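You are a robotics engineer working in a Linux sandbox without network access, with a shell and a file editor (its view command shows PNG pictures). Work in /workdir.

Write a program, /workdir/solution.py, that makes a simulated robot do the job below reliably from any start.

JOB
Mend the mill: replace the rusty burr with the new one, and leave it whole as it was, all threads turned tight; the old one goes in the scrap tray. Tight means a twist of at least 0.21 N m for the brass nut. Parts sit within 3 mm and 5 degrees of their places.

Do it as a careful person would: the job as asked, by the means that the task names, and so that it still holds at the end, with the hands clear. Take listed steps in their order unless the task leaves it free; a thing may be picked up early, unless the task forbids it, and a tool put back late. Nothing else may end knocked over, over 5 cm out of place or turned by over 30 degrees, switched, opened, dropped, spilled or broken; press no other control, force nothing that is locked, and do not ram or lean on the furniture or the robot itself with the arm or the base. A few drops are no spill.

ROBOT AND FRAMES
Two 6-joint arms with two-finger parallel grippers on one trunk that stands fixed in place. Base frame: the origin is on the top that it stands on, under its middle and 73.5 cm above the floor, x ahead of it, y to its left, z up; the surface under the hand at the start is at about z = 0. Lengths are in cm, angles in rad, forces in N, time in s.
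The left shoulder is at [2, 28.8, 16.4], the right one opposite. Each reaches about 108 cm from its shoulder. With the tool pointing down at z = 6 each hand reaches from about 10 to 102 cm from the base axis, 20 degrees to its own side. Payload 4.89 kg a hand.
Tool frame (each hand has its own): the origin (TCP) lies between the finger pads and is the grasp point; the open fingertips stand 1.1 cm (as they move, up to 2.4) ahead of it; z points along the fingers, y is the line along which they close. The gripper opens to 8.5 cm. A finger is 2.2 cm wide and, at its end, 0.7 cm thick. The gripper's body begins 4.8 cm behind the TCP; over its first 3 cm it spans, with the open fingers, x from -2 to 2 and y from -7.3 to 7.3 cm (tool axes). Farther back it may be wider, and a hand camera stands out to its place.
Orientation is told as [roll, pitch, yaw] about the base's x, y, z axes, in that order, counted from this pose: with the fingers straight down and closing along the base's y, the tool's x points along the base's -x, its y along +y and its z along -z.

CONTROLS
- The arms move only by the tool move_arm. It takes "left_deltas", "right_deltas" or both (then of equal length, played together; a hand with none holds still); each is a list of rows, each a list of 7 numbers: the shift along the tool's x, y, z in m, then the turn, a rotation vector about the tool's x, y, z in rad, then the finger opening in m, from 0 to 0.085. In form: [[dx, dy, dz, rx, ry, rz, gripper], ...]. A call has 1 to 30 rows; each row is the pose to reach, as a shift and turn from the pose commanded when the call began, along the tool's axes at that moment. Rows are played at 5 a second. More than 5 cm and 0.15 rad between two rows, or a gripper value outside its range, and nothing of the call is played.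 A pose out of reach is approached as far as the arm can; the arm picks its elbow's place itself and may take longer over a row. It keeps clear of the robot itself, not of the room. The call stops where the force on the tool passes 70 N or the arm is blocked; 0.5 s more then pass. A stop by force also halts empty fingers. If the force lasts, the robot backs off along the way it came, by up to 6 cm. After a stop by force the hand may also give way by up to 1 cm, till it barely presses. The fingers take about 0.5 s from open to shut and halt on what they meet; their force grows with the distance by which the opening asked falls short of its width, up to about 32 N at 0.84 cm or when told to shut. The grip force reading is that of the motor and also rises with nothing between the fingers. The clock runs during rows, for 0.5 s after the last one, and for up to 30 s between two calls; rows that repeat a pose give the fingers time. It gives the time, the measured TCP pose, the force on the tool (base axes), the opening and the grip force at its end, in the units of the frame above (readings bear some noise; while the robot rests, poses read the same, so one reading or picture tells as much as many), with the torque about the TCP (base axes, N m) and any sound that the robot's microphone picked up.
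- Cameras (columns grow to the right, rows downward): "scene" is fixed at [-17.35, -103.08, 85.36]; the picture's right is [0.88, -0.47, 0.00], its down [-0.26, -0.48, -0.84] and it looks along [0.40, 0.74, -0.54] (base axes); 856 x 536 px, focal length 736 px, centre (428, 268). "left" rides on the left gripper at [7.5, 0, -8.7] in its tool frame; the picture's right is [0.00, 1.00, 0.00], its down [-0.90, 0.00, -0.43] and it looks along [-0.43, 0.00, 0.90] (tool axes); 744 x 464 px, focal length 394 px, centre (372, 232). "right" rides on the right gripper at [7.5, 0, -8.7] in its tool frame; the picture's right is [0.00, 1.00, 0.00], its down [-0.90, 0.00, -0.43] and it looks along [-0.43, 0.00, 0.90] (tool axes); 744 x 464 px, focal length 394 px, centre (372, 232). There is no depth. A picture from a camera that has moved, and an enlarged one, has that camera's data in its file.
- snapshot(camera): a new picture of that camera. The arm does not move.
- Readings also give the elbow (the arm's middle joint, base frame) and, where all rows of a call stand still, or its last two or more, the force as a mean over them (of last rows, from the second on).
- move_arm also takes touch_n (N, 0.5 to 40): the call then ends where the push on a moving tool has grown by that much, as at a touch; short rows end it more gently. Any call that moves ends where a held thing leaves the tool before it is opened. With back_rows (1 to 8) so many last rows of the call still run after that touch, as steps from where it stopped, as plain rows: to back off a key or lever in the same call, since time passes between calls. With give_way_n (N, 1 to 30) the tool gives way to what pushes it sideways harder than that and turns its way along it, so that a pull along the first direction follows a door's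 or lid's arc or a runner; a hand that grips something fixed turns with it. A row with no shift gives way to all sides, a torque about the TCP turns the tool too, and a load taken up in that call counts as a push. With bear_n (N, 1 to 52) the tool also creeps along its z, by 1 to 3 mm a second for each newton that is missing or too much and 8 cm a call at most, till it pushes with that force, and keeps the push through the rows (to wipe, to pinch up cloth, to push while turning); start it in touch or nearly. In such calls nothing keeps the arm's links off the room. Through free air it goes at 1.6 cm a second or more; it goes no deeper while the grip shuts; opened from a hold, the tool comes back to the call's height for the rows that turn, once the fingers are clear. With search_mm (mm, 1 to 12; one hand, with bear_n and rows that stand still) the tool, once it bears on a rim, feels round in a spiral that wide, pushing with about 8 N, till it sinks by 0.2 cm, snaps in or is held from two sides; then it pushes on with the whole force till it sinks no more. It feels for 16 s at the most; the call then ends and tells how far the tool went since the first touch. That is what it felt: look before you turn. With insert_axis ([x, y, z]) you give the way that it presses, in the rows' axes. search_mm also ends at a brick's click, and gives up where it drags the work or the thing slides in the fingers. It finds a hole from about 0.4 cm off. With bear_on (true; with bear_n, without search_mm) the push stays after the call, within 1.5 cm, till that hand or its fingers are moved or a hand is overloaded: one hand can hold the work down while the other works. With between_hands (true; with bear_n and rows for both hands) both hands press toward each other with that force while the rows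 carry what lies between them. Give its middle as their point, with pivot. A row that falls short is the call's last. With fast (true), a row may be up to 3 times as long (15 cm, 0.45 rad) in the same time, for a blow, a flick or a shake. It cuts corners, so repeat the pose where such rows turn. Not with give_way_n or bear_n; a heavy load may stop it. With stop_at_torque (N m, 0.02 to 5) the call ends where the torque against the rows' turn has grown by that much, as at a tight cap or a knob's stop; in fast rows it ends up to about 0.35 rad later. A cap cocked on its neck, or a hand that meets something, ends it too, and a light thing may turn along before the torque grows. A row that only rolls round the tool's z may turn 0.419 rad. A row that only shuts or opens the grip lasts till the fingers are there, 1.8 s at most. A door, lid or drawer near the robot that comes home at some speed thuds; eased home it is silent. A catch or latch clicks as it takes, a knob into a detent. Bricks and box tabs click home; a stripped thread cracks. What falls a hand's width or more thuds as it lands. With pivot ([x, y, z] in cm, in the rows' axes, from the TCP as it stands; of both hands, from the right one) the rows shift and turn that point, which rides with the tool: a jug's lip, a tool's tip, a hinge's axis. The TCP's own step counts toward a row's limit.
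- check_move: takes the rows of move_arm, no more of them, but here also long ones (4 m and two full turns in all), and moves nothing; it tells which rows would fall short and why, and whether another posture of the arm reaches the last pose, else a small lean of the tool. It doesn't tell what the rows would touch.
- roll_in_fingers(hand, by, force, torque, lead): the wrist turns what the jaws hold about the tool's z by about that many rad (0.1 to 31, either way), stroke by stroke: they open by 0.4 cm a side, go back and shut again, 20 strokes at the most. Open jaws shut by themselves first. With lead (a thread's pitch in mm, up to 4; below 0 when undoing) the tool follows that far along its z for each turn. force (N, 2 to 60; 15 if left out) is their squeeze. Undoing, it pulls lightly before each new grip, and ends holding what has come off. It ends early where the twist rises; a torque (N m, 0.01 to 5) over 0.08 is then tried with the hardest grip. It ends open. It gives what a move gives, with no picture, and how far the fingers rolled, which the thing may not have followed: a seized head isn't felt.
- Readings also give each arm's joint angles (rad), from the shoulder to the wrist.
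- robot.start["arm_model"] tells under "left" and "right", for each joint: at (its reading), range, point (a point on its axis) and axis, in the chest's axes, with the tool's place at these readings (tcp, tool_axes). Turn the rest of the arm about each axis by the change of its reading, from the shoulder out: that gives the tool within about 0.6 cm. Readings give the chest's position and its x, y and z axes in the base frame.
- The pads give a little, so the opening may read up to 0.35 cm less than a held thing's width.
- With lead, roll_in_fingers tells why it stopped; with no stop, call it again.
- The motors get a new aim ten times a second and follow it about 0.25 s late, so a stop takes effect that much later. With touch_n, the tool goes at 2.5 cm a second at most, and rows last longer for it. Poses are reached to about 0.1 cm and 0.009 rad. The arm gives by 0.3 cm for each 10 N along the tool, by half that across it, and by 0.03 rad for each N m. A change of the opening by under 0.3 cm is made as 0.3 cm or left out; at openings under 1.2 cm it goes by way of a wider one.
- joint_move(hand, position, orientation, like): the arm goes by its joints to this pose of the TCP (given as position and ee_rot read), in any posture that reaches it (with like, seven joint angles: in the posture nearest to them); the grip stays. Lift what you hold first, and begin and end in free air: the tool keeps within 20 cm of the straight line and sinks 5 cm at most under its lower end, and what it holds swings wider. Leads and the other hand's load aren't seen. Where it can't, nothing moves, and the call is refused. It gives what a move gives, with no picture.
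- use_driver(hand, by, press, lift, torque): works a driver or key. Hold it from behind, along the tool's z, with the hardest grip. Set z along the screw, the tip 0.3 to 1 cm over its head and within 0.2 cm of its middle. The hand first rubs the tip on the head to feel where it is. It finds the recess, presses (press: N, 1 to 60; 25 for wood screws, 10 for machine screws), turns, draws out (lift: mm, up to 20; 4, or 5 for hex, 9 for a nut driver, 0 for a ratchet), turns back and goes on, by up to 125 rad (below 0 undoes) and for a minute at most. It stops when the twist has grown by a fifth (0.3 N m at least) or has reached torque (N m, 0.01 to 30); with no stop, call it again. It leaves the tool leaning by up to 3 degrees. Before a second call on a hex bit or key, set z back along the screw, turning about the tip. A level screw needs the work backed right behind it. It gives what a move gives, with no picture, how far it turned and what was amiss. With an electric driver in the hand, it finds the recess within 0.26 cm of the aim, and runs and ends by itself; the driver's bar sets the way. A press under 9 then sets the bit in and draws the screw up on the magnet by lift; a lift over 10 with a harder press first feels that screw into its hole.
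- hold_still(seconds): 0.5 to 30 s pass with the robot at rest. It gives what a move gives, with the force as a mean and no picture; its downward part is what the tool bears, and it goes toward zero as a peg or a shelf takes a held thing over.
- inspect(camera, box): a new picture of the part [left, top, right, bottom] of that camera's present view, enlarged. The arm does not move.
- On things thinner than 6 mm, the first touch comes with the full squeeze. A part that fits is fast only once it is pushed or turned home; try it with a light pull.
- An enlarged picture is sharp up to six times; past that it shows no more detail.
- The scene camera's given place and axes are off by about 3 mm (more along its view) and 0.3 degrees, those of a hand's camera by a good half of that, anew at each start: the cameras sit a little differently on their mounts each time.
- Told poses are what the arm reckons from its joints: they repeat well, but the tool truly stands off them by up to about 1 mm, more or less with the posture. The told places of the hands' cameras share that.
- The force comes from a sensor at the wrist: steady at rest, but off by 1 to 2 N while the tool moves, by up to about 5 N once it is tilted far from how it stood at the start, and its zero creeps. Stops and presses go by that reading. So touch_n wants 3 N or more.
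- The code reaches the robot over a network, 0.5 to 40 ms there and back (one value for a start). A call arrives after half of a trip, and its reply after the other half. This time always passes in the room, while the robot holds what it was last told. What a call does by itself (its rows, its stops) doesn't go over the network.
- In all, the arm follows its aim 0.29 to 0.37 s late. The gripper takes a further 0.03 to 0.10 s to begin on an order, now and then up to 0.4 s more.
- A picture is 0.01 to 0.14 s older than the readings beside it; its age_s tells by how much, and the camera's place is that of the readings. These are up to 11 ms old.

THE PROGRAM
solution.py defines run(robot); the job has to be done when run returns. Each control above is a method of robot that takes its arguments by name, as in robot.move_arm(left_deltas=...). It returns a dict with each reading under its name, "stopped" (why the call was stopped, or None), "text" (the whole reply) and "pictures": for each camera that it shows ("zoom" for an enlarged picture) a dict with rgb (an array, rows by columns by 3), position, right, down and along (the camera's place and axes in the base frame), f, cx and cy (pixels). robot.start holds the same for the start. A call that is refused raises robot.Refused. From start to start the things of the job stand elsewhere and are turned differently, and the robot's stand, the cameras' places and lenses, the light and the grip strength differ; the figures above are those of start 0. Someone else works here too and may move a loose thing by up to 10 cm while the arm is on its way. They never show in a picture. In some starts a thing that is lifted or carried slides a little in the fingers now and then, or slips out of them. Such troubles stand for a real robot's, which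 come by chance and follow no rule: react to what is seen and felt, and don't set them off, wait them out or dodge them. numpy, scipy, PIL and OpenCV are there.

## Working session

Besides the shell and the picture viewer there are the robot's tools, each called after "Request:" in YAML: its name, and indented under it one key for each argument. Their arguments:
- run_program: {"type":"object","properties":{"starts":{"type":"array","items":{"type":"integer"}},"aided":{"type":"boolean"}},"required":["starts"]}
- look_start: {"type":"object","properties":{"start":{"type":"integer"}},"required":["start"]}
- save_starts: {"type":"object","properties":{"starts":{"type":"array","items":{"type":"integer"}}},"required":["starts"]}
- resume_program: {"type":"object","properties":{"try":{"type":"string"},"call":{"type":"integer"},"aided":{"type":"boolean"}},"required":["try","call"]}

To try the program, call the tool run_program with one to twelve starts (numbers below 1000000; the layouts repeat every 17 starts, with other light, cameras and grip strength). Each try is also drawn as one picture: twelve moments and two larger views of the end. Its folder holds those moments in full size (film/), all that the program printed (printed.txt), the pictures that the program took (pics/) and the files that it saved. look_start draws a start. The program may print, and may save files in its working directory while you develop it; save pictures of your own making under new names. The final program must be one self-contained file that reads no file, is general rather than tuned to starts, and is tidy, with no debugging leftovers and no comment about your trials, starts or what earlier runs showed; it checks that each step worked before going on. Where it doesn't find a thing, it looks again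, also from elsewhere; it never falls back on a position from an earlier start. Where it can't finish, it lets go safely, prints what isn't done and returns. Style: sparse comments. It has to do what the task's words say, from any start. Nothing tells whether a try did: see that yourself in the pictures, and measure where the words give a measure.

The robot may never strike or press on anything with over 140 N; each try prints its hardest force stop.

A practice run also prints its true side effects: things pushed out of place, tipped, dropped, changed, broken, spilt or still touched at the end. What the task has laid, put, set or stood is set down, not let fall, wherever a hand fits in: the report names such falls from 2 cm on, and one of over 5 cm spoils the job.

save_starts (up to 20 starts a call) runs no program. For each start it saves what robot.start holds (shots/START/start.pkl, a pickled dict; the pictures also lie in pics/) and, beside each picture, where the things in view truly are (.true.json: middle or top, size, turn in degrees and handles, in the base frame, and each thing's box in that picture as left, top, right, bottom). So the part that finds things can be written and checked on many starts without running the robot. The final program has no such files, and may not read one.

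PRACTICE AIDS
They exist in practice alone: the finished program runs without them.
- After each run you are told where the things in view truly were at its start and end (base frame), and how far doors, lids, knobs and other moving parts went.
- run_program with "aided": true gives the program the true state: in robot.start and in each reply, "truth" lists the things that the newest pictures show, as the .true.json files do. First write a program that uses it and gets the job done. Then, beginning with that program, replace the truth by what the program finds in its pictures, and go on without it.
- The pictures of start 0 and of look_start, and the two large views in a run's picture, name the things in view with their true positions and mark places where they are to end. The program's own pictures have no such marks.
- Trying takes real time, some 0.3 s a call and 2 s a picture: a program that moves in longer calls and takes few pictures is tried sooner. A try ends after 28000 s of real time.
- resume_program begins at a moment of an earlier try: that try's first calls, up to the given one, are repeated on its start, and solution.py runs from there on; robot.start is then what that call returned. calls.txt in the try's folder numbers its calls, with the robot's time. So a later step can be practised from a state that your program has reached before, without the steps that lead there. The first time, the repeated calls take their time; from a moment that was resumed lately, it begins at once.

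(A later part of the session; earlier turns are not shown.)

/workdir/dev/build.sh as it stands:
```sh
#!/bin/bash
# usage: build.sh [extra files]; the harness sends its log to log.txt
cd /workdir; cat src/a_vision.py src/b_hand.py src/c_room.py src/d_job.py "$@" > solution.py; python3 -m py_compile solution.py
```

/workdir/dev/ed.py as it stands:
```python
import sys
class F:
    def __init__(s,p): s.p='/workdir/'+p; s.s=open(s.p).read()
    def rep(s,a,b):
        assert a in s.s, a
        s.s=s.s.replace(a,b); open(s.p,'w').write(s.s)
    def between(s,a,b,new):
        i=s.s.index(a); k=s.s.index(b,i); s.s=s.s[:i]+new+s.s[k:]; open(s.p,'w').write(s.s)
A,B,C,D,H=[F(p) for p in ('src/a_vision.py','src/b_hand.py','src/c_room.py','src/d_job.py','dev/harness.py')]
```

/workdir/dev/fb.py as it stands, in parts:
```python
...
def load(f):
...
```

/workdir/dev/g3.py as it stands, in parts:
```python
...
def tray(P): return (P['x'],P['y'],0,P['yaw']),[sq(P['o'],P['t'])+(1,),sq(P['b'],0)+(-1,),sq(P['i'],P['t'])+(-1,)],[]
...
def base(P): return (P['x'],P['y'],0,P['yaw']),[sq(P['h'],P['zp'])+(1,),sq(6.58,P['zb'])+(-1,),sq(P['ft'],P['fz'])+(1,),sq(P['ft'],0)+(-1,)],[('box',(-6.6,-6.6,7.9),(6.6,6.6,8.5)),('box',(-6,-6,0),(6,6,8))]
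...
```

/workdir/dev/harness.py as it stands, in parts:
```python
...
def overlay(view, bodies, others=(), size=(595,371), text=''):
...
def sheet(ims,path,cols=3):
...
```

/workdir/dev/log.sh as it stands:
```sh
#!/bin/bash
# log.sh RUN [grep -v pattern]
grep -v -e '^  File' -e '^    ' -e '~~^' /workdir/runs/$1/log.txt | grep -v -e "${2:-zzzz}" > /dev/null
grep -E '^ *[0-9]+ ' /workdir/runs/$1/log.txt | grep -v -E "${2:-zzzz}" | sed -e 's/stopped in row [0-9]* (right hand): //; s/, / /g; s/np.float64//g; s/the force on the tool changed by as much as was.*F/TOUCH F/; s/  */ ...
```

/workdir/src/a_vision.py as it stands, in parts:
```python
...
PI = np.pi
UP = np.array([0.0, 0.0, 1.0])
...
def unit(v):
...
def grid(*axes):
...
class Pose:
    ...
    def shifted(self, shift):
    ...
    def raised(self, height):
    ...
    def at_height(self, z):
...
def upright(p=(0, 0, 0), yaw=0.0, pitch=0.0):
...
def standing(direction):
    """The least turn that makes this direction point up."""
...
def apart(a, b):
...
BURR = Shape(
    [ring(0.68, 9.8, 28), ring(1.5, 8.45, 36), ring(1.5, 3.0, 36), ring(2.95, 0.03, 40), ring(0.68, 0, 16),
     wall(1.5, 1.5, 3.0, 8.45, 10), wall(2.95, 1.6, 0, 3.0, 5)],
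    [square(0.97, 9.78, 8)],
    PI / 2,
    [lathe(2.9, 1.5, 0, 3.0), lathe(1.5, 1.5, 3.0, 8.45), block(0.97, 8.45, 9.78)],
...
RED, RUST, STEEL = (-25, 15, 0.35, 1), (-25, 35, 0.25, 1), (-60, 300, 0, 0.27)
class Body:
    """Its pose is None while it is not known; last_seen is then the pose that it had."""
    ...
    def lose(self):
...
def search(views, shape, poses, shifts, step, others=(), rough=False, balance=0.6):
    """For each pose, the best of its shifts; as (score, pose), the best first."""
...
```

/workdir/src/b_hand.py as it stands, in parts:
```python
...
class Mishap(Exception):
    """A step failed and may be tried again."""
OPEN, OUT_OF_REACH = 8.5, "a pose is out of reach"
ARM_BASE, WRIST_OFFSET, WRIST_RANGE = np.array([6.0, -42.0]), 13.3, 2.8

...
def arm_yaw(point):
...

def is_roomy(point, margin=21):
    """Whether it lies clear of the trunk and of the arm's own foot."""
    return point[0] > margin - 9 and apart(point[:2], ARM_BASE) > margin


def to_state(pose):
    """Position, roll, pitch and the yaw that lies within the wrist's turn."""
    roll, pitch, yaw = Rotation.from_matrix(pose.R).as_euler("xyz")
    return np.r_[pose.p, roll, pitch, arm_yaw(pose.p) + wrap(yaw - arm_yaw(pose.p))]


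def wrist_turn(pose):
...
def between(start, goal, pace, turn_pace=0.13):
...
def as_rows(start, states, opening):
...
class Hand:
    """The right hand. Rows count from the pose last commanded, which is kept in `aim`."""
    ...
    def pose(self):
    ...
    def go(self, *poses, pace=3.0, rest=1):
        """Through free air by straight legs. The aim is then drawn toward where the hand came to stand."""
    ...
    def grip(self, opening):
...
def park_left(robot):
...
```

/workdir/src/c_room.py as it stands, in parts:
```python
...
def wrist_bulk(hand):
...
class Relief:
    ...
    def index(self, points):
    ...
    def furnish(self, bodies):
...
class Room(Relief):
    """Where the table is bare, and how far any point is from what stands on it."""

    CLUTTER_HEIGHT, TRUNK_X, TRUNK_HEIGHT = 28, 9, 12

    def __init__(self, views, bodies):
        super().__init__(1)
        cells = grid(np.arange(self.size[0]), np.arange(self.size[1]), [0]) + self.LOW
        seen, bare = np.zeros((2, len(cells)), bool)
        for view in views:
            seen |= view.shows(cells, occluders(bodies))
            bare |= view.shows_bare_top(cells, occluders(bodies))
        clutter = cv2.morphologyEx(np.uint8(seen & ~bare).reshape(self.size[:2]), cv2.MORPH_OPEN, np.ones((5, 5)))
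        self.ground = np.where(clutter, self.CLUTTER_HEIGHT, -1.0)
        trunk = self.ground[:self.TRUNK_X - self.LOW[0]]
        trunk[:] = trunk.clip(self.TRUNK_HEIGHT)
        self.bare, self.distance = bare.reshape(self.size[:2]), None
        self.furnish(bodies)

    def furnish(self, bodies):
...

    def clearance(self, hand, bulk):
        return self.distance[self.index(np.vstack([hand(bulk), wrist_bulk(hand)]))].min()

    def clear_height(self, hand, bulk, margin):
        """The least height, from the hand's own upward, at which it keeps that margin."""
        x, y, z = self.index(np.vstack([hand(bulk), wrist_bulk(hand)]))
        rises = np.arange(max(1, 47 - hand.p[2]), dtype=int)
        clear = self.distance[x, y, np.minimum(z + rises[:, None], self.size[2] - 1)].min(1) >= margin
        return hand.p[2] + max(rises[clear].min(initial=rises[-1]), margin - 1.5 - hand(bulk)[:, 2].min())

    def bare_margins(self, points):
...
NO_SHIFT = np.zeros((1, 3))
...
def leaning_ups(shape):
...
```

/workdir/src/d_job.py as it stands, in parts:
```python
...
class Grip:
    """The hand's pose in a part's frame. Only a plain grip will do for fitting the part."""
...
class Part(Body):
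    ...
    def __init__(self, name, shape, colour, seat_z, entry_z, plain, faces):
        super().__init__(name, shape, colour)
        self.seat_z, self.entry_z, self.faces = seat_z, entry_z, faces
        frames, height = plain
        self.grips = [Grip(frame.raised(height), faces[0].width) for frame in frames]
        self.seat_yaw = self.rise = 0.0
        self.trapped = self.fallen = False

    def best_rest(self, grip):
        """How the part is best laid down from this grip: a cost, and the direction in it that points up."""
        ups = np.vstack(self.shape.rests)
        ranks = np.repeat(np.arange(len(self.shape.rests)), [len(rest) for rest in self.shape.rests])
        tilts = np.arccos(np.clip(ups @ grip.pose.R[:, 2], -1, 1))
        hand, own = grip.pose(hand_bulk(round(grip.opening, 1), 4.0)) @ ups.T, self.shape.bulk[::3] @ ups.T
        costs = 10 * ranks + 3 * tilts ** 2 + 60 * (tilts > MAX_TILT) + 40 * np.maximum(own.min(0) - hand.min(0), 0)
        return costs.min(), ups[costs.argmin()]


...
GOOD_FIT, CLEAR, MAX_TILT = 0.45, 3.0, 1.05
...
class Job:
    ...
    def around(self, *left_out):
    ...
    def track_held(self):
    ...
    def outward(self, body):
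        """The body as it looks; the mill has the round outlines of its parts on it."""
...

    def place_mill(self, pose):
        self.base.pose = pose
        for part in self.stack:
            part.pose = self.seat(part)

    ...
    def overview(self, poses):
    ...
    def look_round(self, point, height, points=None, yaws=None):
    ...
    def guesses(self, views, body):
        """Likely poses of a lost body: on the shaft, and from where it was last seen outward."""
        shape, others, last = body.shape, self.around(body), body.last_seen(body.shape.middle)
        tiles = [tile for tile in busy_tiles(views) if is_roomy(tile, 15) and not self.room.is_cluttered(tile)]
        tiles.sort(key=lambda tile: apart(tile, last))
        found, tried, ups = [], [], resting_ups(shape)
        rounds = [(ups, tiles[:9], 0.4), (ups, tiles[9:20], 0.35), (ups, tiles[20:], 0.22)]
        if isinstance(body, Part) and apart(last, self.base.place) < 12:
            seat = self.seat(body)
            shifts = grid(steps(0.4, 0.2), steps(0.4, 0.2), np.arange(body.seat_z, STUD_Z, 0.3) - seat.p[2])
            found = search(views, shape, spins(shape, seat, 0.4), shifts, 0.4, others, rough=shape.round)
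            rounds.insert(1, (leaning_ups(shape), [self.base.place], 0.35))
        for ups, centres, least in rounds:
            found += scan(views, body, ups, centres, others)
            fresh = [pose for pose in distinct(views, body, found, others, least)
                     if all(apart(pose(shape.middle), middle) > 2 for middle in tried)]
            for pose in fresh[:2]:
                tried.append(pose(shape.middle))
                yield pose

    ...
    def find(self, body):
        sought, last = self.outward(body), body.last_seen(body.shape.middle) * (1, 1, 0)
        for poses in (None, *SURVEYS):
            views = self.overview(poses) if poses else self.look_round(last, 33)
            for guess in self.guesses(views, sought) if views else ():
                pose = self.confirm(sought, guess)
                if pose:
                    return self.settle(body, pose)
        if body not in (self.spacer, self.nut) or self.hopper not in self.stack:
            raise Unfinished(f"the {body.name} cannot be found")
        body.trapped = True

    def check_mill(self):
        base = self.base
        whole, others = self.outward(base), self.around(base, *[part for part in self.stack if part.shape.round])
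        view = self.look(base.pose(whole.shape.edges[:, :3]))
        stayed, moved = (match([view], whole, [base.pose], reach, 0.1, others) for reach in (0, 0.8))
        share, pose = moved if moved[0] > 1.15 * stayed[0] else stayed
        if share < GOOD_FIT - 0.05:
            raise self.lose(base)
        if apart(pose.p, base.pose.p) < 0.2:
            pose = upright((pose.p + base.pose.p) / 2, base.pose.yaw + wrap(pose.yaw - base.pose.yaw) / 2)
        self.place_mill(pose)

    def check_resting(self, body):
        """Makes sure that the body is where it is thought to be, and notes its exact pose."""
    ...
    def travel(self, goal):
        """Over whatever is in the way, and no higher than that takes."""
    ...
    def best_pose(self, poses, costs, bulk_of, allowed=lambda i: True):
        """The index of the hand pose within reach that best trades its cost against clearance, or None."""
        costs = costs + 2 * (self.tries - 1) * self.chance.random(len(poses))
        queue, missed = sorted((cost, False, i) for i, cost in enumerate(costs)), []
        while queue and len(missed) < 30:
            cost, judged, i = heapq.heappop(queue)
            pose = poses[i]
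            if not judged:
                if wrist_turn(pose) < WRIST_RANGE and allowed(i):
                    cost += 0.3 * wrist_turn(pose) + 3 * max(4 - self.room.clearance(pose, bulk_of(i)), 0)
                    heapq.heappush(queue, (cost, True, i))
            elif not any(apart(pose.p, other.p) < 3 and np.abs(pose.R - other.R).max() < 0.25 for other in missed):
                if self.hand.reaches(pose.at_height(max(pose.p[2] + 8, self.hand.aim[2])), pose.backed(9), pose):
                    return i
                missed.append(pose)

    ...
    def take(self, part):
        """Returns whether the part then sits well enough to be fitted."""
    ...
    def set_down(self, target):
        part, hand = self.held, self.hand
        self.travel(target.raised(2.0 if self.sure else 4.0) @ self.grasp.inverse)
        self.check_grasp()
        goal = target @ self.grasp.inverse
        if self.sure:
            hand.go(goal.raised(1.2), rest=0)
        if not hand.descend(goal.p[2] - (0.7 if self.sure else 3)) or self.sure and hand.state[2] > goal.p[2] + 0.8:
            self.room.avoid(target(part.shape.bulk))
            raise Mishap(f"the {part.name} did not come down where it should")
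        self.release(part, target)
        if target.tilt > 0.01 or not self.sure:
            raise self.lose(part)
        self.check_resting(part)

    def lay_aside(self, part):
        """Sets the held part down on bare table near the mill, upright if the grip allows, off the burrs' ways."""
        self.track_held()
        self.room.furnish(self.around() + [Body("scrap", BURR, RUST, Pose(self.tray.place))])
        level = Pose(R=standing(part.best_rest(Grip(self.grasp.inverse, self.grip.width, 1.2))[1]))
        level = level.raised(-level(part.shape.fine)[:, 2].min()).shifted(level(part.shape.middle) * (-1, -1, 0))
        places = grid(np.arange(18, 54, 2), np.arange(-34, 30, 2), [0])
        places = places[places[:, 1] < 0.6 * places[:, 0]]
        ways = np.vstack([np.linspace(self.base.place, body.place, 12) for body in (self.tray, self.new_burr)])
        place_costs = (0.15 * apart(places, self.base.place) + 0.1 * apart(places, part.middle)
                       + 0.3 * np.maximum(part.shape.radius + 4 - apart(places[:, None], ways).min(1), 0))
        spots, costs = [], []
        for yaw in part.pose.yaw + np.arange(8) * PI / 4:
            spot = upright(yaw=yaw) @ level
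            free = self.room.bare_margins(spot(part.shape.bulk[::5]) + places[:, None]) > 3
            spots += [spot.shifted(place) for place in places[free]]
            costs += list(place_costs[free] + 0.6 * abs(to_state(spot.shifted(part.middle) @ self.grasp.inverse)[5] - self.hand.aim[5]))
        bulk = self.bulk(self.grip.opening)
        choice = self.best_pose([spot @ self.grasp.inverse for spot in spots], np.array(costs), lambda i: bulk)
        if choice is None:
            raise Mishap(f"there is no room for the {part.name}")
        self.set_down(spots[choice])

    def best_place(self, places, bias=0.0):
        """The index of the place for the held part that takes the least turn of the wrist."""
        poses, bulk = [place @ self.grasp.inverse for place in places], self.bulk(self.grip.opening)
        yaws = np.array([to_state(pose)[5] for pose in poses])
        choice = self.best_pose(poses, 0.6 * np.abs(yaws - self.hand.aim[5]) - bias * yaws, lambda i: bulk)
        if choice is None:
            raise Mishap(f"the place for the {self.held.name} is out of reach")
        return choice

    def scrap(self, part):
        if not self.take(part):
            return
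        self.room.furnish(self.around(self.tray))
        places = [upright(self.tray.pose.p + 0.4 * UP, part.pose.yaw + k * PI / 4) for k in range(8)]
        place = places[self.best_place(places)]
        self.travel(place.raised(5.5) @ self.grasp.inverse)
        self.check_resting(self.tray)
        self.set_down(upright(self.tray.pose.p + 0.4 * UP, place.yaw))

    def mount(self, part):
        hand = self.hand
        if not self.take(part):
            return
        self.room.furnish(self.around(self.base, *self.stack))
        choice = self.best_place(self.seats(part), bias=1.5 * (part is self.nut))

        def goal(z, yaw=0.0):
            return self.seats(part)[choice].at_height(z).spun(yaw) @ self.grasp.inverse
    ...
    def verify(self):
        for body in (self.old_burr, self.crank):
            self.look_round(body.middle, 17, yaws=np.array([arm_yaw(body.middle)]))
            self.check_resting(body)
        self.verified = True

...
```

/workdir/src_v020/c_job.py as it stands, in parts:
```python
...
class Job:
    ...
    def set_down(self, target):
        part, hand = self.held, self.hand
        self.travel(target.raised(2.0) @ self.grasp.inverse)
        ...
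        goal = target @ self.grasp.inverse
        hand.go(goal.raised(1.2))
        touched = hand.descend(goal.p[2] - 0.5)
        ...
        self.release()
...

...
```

View /workdir/pics/t12.png

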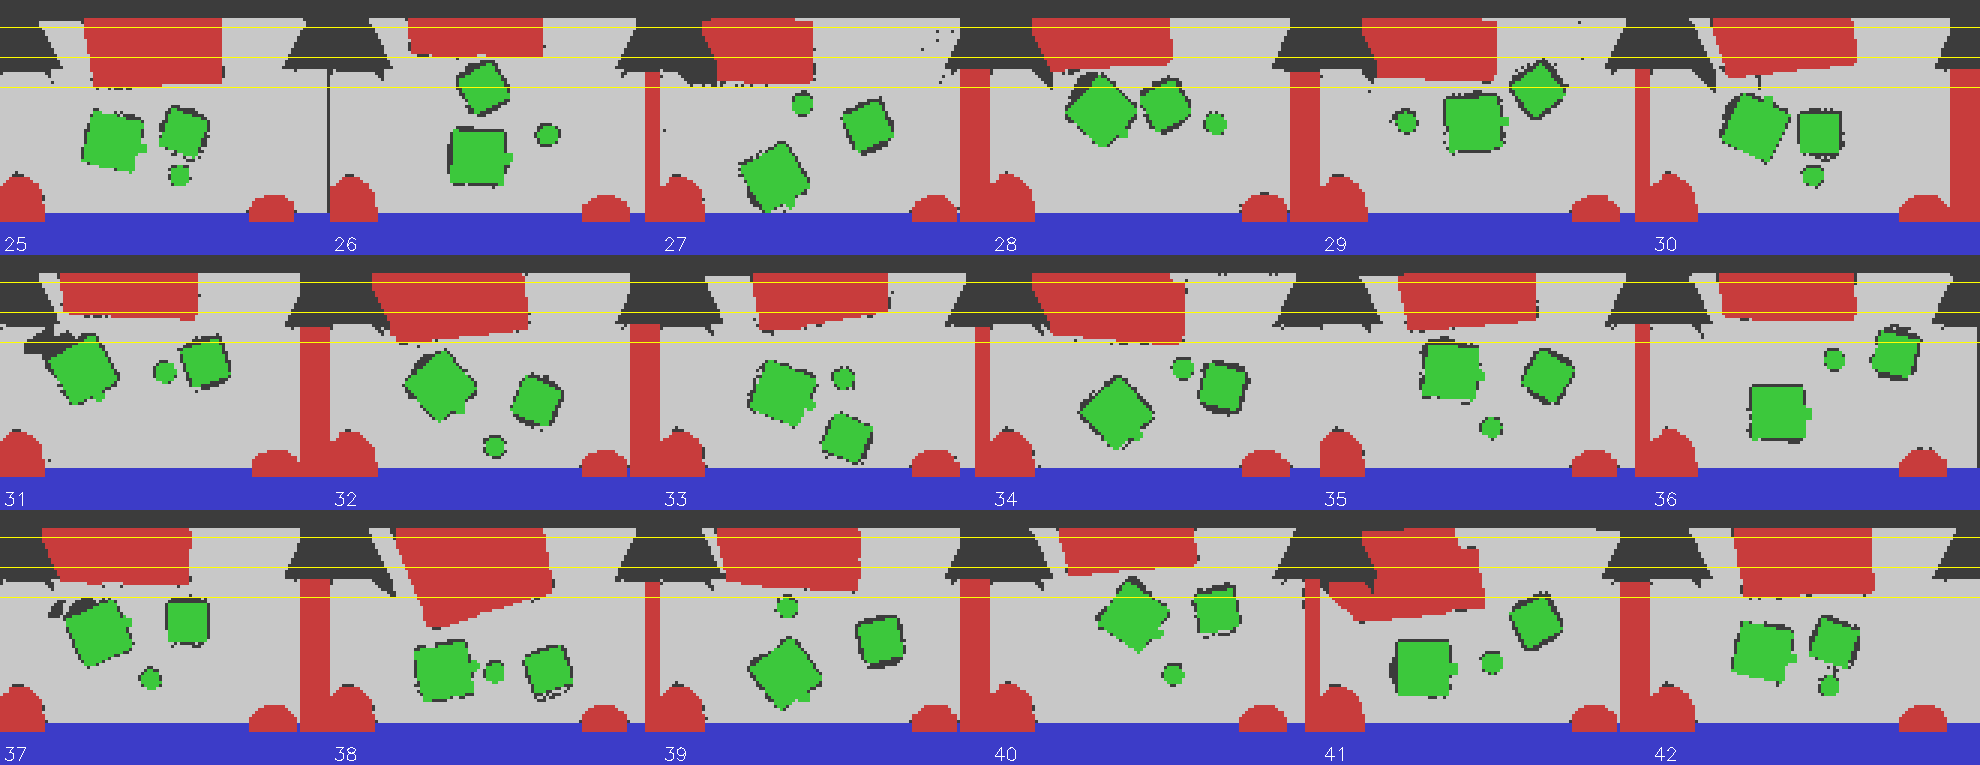

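```bash
cd /workdir; dev/log.sh 026_start38 'xx' 200 | awk '$1>=132 && $1<=156'; dev/log.sh 026_start33 'align' 150 | awk '$1>=155 && $1<=175'; ls runs/026_start33/wide*; cat > dev/t11.py <<'E'
exec(open('dev/fb.py').read())
ims=[]
for f in sorted(glob.glob('runs/026_start33/wide*')):
    j,b,V,d=load(f)
    ims+=[overlay(v,[]) for v in V]+[overlay(V[0],[])*0]*(3-len(V))
sheet(ims,'pics/t11.jpg',3)
E
python3 dev/t11.py
```

```text
 132 mill q0.91 [25.73 11.53 0.00] y100.8 t0.0 TRUE [25.6 11.5] y-79.0 t0 z0.0 #15
 133 hopper q0.93 [25.73 11.51 8.50] y102.4 t0.0 TRUE [25.6 11.5] y-79.0 t0 z8.5 #16
 134 align miss mm [-0.2 -0.0 0.4] mrad [2 2 -2]
 137 grip w 0.55 F [-2.8 -0.3 0.3]
 139 hopper q0.87 [25.66 11.44 23.66] y100.7 t0.9 grasp [-0.01 -5.31 -8.39] rpy[0.7 0.1 -1.6] TRUE [25.6 11.4] y-80.0 t1 z23.5 #17
 139 == lay_aside hopper t=245 
 142 hopper q0.87 [38.02 -9.95 1.91] y100.5 t0.1 grasp [-0.01 -5.29 -8.40] rpy[0.8 0.1 -1.9] TRUE [37.9 -10.0] y-79.0 t0 z1.9 #18
 144 stop: TOUCH; the [32.73 -11.16 10.03] F [-0.1 0.2 -1.1] w 0.55
 144 !! set_down Mishap the hopper did not come down where it should
 144 == recover t=252 
 146 == lay_aside hopper t=255 try 2
 149 hopper q0.89 [41.99 -32.00 1.97] y56.1 t0.1 grasp [-0.03 -5.29 -8.39] rpy[0.8 0.3 -1.8] TRUE [41.9 -32.0] y-124.0 t0 z1.9 #19
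 151 stop: TOUCH; the [37.34 -29.11 8.33] F [0.3 -0.2 -2.5] w 0.55
 154 hopper q0.87 [42.00 -31.97 0.00] y56.1 t0.0 TRUE [41.9 -32.0] y-124.0 t0 z0.0 #20
 154 == scrap rusty burr t=264 
 154 == take rusty burr t=264 
 155 INJECTED drop of rusty burr at [18.5 -12.8 14.2]
 156 grip w 0.0 F [-0.1 -0.1 -0.8]
 156 !! travel Mishap the held thing left the tool
 156 == recover t=277 
 160 == find rusty burr t=284 
runs/026_start33/wide_169.pkl
runs/026_start33/wide_193.pkl
runs/026_start33/wide_208.pkl
```

View /workdir/pics/t11.jpg

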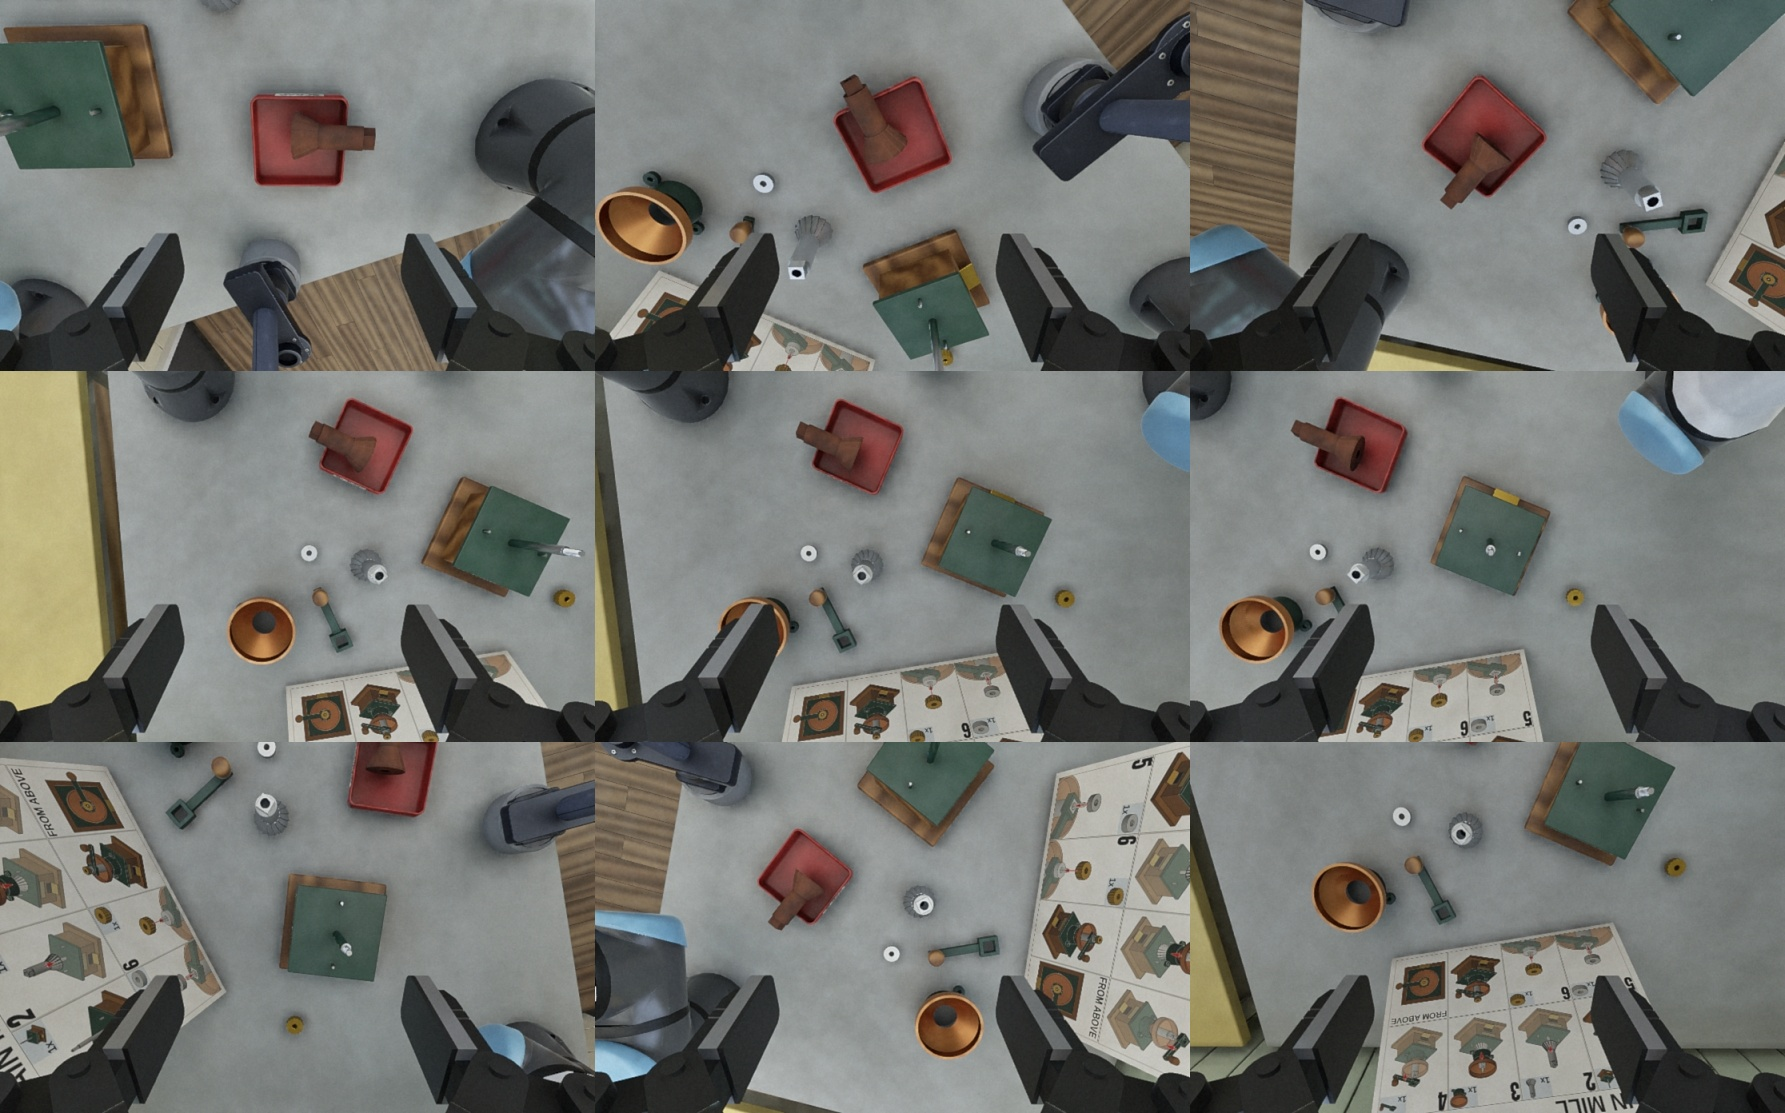

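```bash
cd /workdir; cat > dev/probe.py <<'E'

def run(robot):
    park_left(robot); h=Hand(robot); h.go(upright((30,-5,30)))
    def ok(p):
        st=list(between(h.aim,to_state(p.at_height(30)),20.,1.)); st+=list(between(st[-1],to_state(p),20.,1.))
        return 'fall short' not in robot.check_move(right_deltas=as_rows(h.aim,st,8.5))['text']
    for z in (3,20):
        print('z',z,'y=',list(range(-25,31,5)))
        for x in (7,10,13,17,21):
            print('%2d'%x,' '.join(''.join('#' if ok(upright((x,y,z),arm_yaw(np.array([x,y]))+a)) else '.' for a in (-2.4,-1.2,0,1.2,2.4)) for y in range(-25,31,5)))
E
dev/build.sh dev/probe.py
```

```text
(no output)
```

Request:
run_program:
  starts: [42]
  aided: true

```text
start 42: the program ran to its end; ended at 24 s after 602 calls; force stops 0; side effects: none; picture: runs/027_start42/film.png
truly, at the start (base frame, cm): mill base middle [32.1, 11.9, 10.3], turned -102.0 degrees; new burr middle [20.9, -10.6, 4.9], turned -37.0 degrees; mill hopper middle [32.1, 11.9, 12.2], turned -102.0 degrees; mill crank middle [31.1, 7.2, 18.9], turned -103.0 degrees; brass nut middle [32.1, 11.9, 20.1], turned -102.0 degrees; rusty burr middle [32.1, 11.9, 13.4], turned -102.0 degrees; mill scrap top [35.3, -12.2, 0.4], turned 70.0 degrees; leaflet middle [61.6, -3.1, 13.3], turned -87.0 degrees; scrap tray middle [35.3, -12.2, 1.4], turned 70.0 degrees
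truly, at the end (base frame, cm): mill base middle [32.1, 11.9, 10.3], turned -102.0 degrees; new burr middle [20.9, -10.6, 4.9], turned -37.0 degrees; mill hopper middle [32.1, 11.9, 12.2], turned -102.0 degrees; mill crank middle [31.1, 7.2, 18.9], turned -103.0 degrees; spacer middle [32.1, 11.9, 18.8], turned -102.0 degrees; brass nut middle [32.1, 11.9, 20.1], turned -102.0 degrees; rusty burr middle [32.1, 11.9, 13.4], turned -102.0 degrees; mill scrap top [35.3, -12.2, 0.4], turned 70.0 degrees; scrap tray middle [35.3, -12.2, 1.4], turned 70.0 degrees; leaflet middle [61.6, -3.1, 13.3], turned -87.0 degrees
z 3 y= [-25, -20, -15, -10, -5, 0, 5, 10, 15, 20, 25, 30]
 7 ..... ..... ##### ##### ##.#. ..... .##.# ##### ##### ..... ..... .....
10 ..... ..... ##### ##### ##### ...## ##### ##### ##### ..... ..... .....
13 ..... ..... ##### ##### ##### ##### ##### ##### ##### ..... ..... .....
17 ..... ##### ##### ##### ##### ##### ##### ##### .#### ..... ..... .....
21 ..... ##### ##### ##### ##### ##### ##### ##### .#### ..... ..... .....
z 20 y= [-25, -20, -15, -10, -5, 0, 5, 10, 15, 20, 25, 30]
 7 ..#.. ##### ##### ##### ##### ##### ##### ##### ##### ..... ..... .....
10 ..#.. ##### ##### ##### ##### ##### ##### ##### ##### ..... ..... .....
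13 #.#.# ##### ##### ##### ##### ##### ##### ##### ##### ..... ..... .....
17 ##### ##### ##### ##### ##### ##### ##### ##### ##### ..... ..... .....
21 ##### ##### ##### ##### ##### ##### ##### ##### ##### ..... ..... .....
```

```bash
cd /workdir; python3 - <<'E'
exec(open('dev/ed.py').read())
B.between('def is_roomy(','def to_state(','''def is_roomy(point, margin=21):
    """Whether it lies clear of the arm's own foot and of the wall behind the table."""
    return apart(point[:2], ARM_BASE) > margin and point[0] < WALL_X - 6


''')
B.rep('''ARM_BASE, WRIST_OFFSET, WRIST_RANGE = np.array([6.0, -42.0]), 13.3, 2.8''','''ARM_BASE, WRIST_OFFSET, WRIST_RANGE, WALL_X = np.array([6.0, -42.0]), 13.3, 2.8, 72''')
C.rep('''        trunk[:] = trunk.clip(self.TRUNK_HEIGHT)
''','''        trunk[:], self.ground[WALL_X - self.LOW[0]:] = trunk.clip(self.TRUNK_HEIGHT), self.WALL_HEIGHT
''')
C.rep('CLUTTER_HEIGHT, TRUNK_X, TRUNK_HEIGHT = 28, 9, 12','CLUTTER_HEIGHT, WALL_HEIGHT, TRUNK_X, TRUNK_HEIGHT = 28, 40, 7, 12')
C.between('    def clearance(self, hand, bulk):','    def clear_height(','''    def risk(self, hand, bulk):
        """A cost for how near hand and wrist come to anything, the more for what is not part of the job."""
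        points = np.vstack([hand(bulk), wrist_bulk(hand)])
        cells = self.index(points)
        return 3 * max(4 - self.distance[cells].min(), 0) + 40 * np.any(points[:, 2] < self.ground[cells[:2]])

''')
D.rep('''cost += 0.3 * wrist_turn(pose) + 3 * max(4 - self.room.clearance(pose, bulk_of(i)), 0)''','''cost += 0.3 * wrist_turn(pose) + self.room.risk(pose, bulk_of(i))''')
D.rep('''        rounds = [(ups, tiles[:9], 0.4), (ups, tiles[9:20], 0.35), (ups, tiles[20:], 0.22)]
        if isinstance(body, Part) and apart(last, self.base.place) < 12:''','''        rounds = [(ups, tiles[:9], 0.4), (ups, tiles[9:20], 0.35), (ups, tiles[20:], 0.22)]
        if isinstance(body, Part):
            rounds.insert(2, (leaning_ups(shape), tiles[:4], 0.35))
        if isinstance(body, Part) and apart(last, self.base.place) < 12:''')
D.rep('''        self.trapped = self.fallen = False
''','''        self.trapped = self.fallen = False
        self.must_stand = colour != RUST
''')
D.rep('''costs = 10 * ranks + 3 * tilts ** 2 + 60 * (tilts > MAX_TILT) + 40 * np.maximum(own.min(0) - hand.min(0), 0)''','''costs = (10 * ranks * self.must_stand + 3 * tilts ** 2 + 60 * (tilts > MAX_TILT)
                 + 40 * np.maximum(own.min(0) - hand.min(0), 0))''')
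D.rep('hand.go(goal.raised(1.2), rest=0)','hand.go(goal.raised(1.2))')
D.between('    def lay_aside(self, part):','    def best_place(','''    def levelled(self, part):
        """The held part as it is best laid down, with its middle over the origin."""
        level = Pose(R=standing(part.best_rest(Grip(self.grasp.inverse, self.grip.width, 1.2))[1]))
        return level.raised(-level(part.shape.fine)[:, 2].min()).shifted(level(part.shape.middle) * (-1, -1, 0))

    def lay_aside(self, part):
        """Sets the held part down on bare table near the mill: well within reach, and off the burrs' ways."""
        self.track_held()
        room, level = self.room, self.levelled(part)
        room.furnish(self.around() + [Body("scrap", BURR, RUST, Pose(self.tray.place))])
        places = grid(np.arange(18, 54, 2), np.arange(-34, 30, 2), [0])
        places = places[places[:, 1] < 0.6 * places[:, 0]]
        ways = np.vstack([np.linspace(self.base.place, body.place, 12) for body in (self.tray, self.new_burr)])
        shortfalls = (part.shape.radius + 4 - apart(places[:, None], ways).min(1),
                      places[:, 1] - 0.6 * places[:, 0] + 8, 30 - apart(places[:, :2], ARM_BASE), 21 - places[:, 0])
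        place_costs = (0.15 * apart(places, self.base.place) + 0.1 * apart(places, part.middle)
                       + 0.3 * np.maximum(shortfalls, 0).sum(0))
        spots, costs = [], []
        for yaw in part.pose.yaw + np.arange(8) * PI / 4:
            spot = upright(yaw=yaw) @ level
            free = room.bare_margins(spot(part.shape.bulk[::5]) + places[:, None]) > 3
            next_grip = np.outer((10, 16, 22), unit(spot.R[:, 2] + UP)) + places[:, None]
            cramp = np.maximum(8 - room.distance[room.index(next_grip)], 0).sum(1) * (level.tilt > 0.01)
            swing = abs(to_state(spot.shifted(part.middle) @ self.grasp.inverse)[5] - self.hand.aim[5])
            spots += [spot.shifted(place) for place in places[free]]
            costs += list((place_costs + cramp + 0.6 * swing)[free])
        bulk = self.bulk(self.grip.opening)
        choice = self.best_pose([spot @ self.grasp.inverse for spot in spots], np.array(costs), lambda i: bulk)
        if choice is None:
            raise Mishap(f"there is no room for the {part.name}")
        self.set_down(spots[choice])

''')
D.between('    def scrap(self, part):','    def mount(self, part):','''    def scrap(self, part):
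        """Stands the burr in the tray or, if it is held crosswise, lays it along a diagonal."""
        self.take(part)
        if not self.sure:
            return
        self.room.furnish(self.around(self.tray))
        level = self.levelled(part)
        x, y, _ = level.R[:, 2]
        places = [upright(0.4 * UP, (k + 0.5) * PI / 2 - np.arctan2(y, x)) @ level.shifted((0.7 * x, 0.7 * y, 0))
                  for k in range(4)]
        place = places[self.best_place([self.tray.pose @ place for place in places])]
        self.travel((self.tray.pose @ place).raised(5.5) @ self.grasp.inverse)
        self.check_resting(self.tray)
        self.set_down(self.tray.pose @ place)

''')
D.rep('''        for body in (self.old_burr, self.crank):
            self.look_round(body.middle, 17, yaws=np.array([arm_yaw(body.middle)]))
            self.check_resting(body)''','''        for bodies in ((self.old_burr, self.tray), (self.crank,)):
            self.look_round(bodies[0].middle, 17, yaws=np.array([arm_yaw(bodies[0].middle)]))
            for body in bodies:
                self.check_resting(body)''')
E
dev/build.sh dev/harness.py
cat > dev/t13.py <<'E'
exec(open('dev/fb.py').read())
out=[]
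for f in sorted(glob.glob('runs/02[456]_*/wide_*.pkl')):
    j,b,V,d=load(f)
    if not V or not isinstance(b,Part) or apart(b.last_seen(b.shape.middle),j.base.place)>12: continue
    w=j.outward(j.base); o=j.around(j.base,*[p for p in j.stack if p.shape.round])
    sc=[search(V,w.shape,[j.base.pose.shifted(s)],NO_SHIFT,.2,o,balance=1.)[0][0] for s in ((0,0,0),(1,0,0),(0,1.5,0),(-2,2,0),(5,-3,0))]
    out.append((sc,f))
for sc,f in sorted(out)[:6]: print(np.round(sc,2),f)
print(len(out),np.max([s for s,f in out],0))
E
python3 dev/t13.py; python3 dev/t10.py 026_start33/wide_169 026_start33/wide_193
```

```text
[ 0.4   0.05  0.02  0.03 -0.06] runs/025_start26/wide_166.pkl
[ 0.41  0.04 -0.04 -0.   -0.1 ] runs/024_start3/wide_322.pkl
[ 0.42  0.02 -0.02  0.04 -0.1 ] runs/024_start5/wide_286.pkl
[ 0.47  0.1   0.04  0.02 -0.07] runs/025_start29/wide_96.pkl
[ 0.51  0.03 -0.07 -0.   -0.04] runs/025_start27/wide_277.pkl
[ 0.53  0.05 -0.01 -0.01 -0.03] runs/025_start27/wide_179.pkl
32 [0.69500556 0.24731342 0.12917794 0.07611839 0.0123851 ]
026_start33/wide_169 rusty burr t81 z-0.4 nv3: 2/2 37s t80 z3.3
026_start33/wide_193 rusty burr t81 z-0.4 nv3: 1/1 44s t80 z3.3
```

```bash
cd /workdir; python3 - <<'E'
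exec(open('dev/ed.py').read())
D.rep('''            views = self.overview(poses) if poses else self.look_round(last, 33)
''','''            views = self.overview(poses) if poses else self.look_round(last, 33)
            if not poses and len(views) > 1 and isinstance(body, Part) and apart(last, self.base.place) < 12:
                whole, others = self.whole_mill()
                if search(views, whole.shape, [self.base.pose], NO_SHIFT, 0.2, others, balance=1.0)[0][0] < 0.2:
                    raise self.lose(self.base)
''')
D.rep('''    def check_mill(self):
        base = self.base
        whole, others = self.outward(base), self.around(base, *[part for part in self.stack if part.shape.round])
''','''    def check_mill(self):
        base, (whole, others) = self.base, self.whole_mill()
''')
D.rep('''    def place_mill(self, pose):''','''    def whole_mill(self):
        """The mill as it looks, and what may hide it."""
        return self.outward(self.base), self.around(self.base, *[part for part in self.stack if part.shape.round])

    def place_mill(self, pose):''')
E
dev/build.sh dev/harness.py
```

```text
(no output)
```

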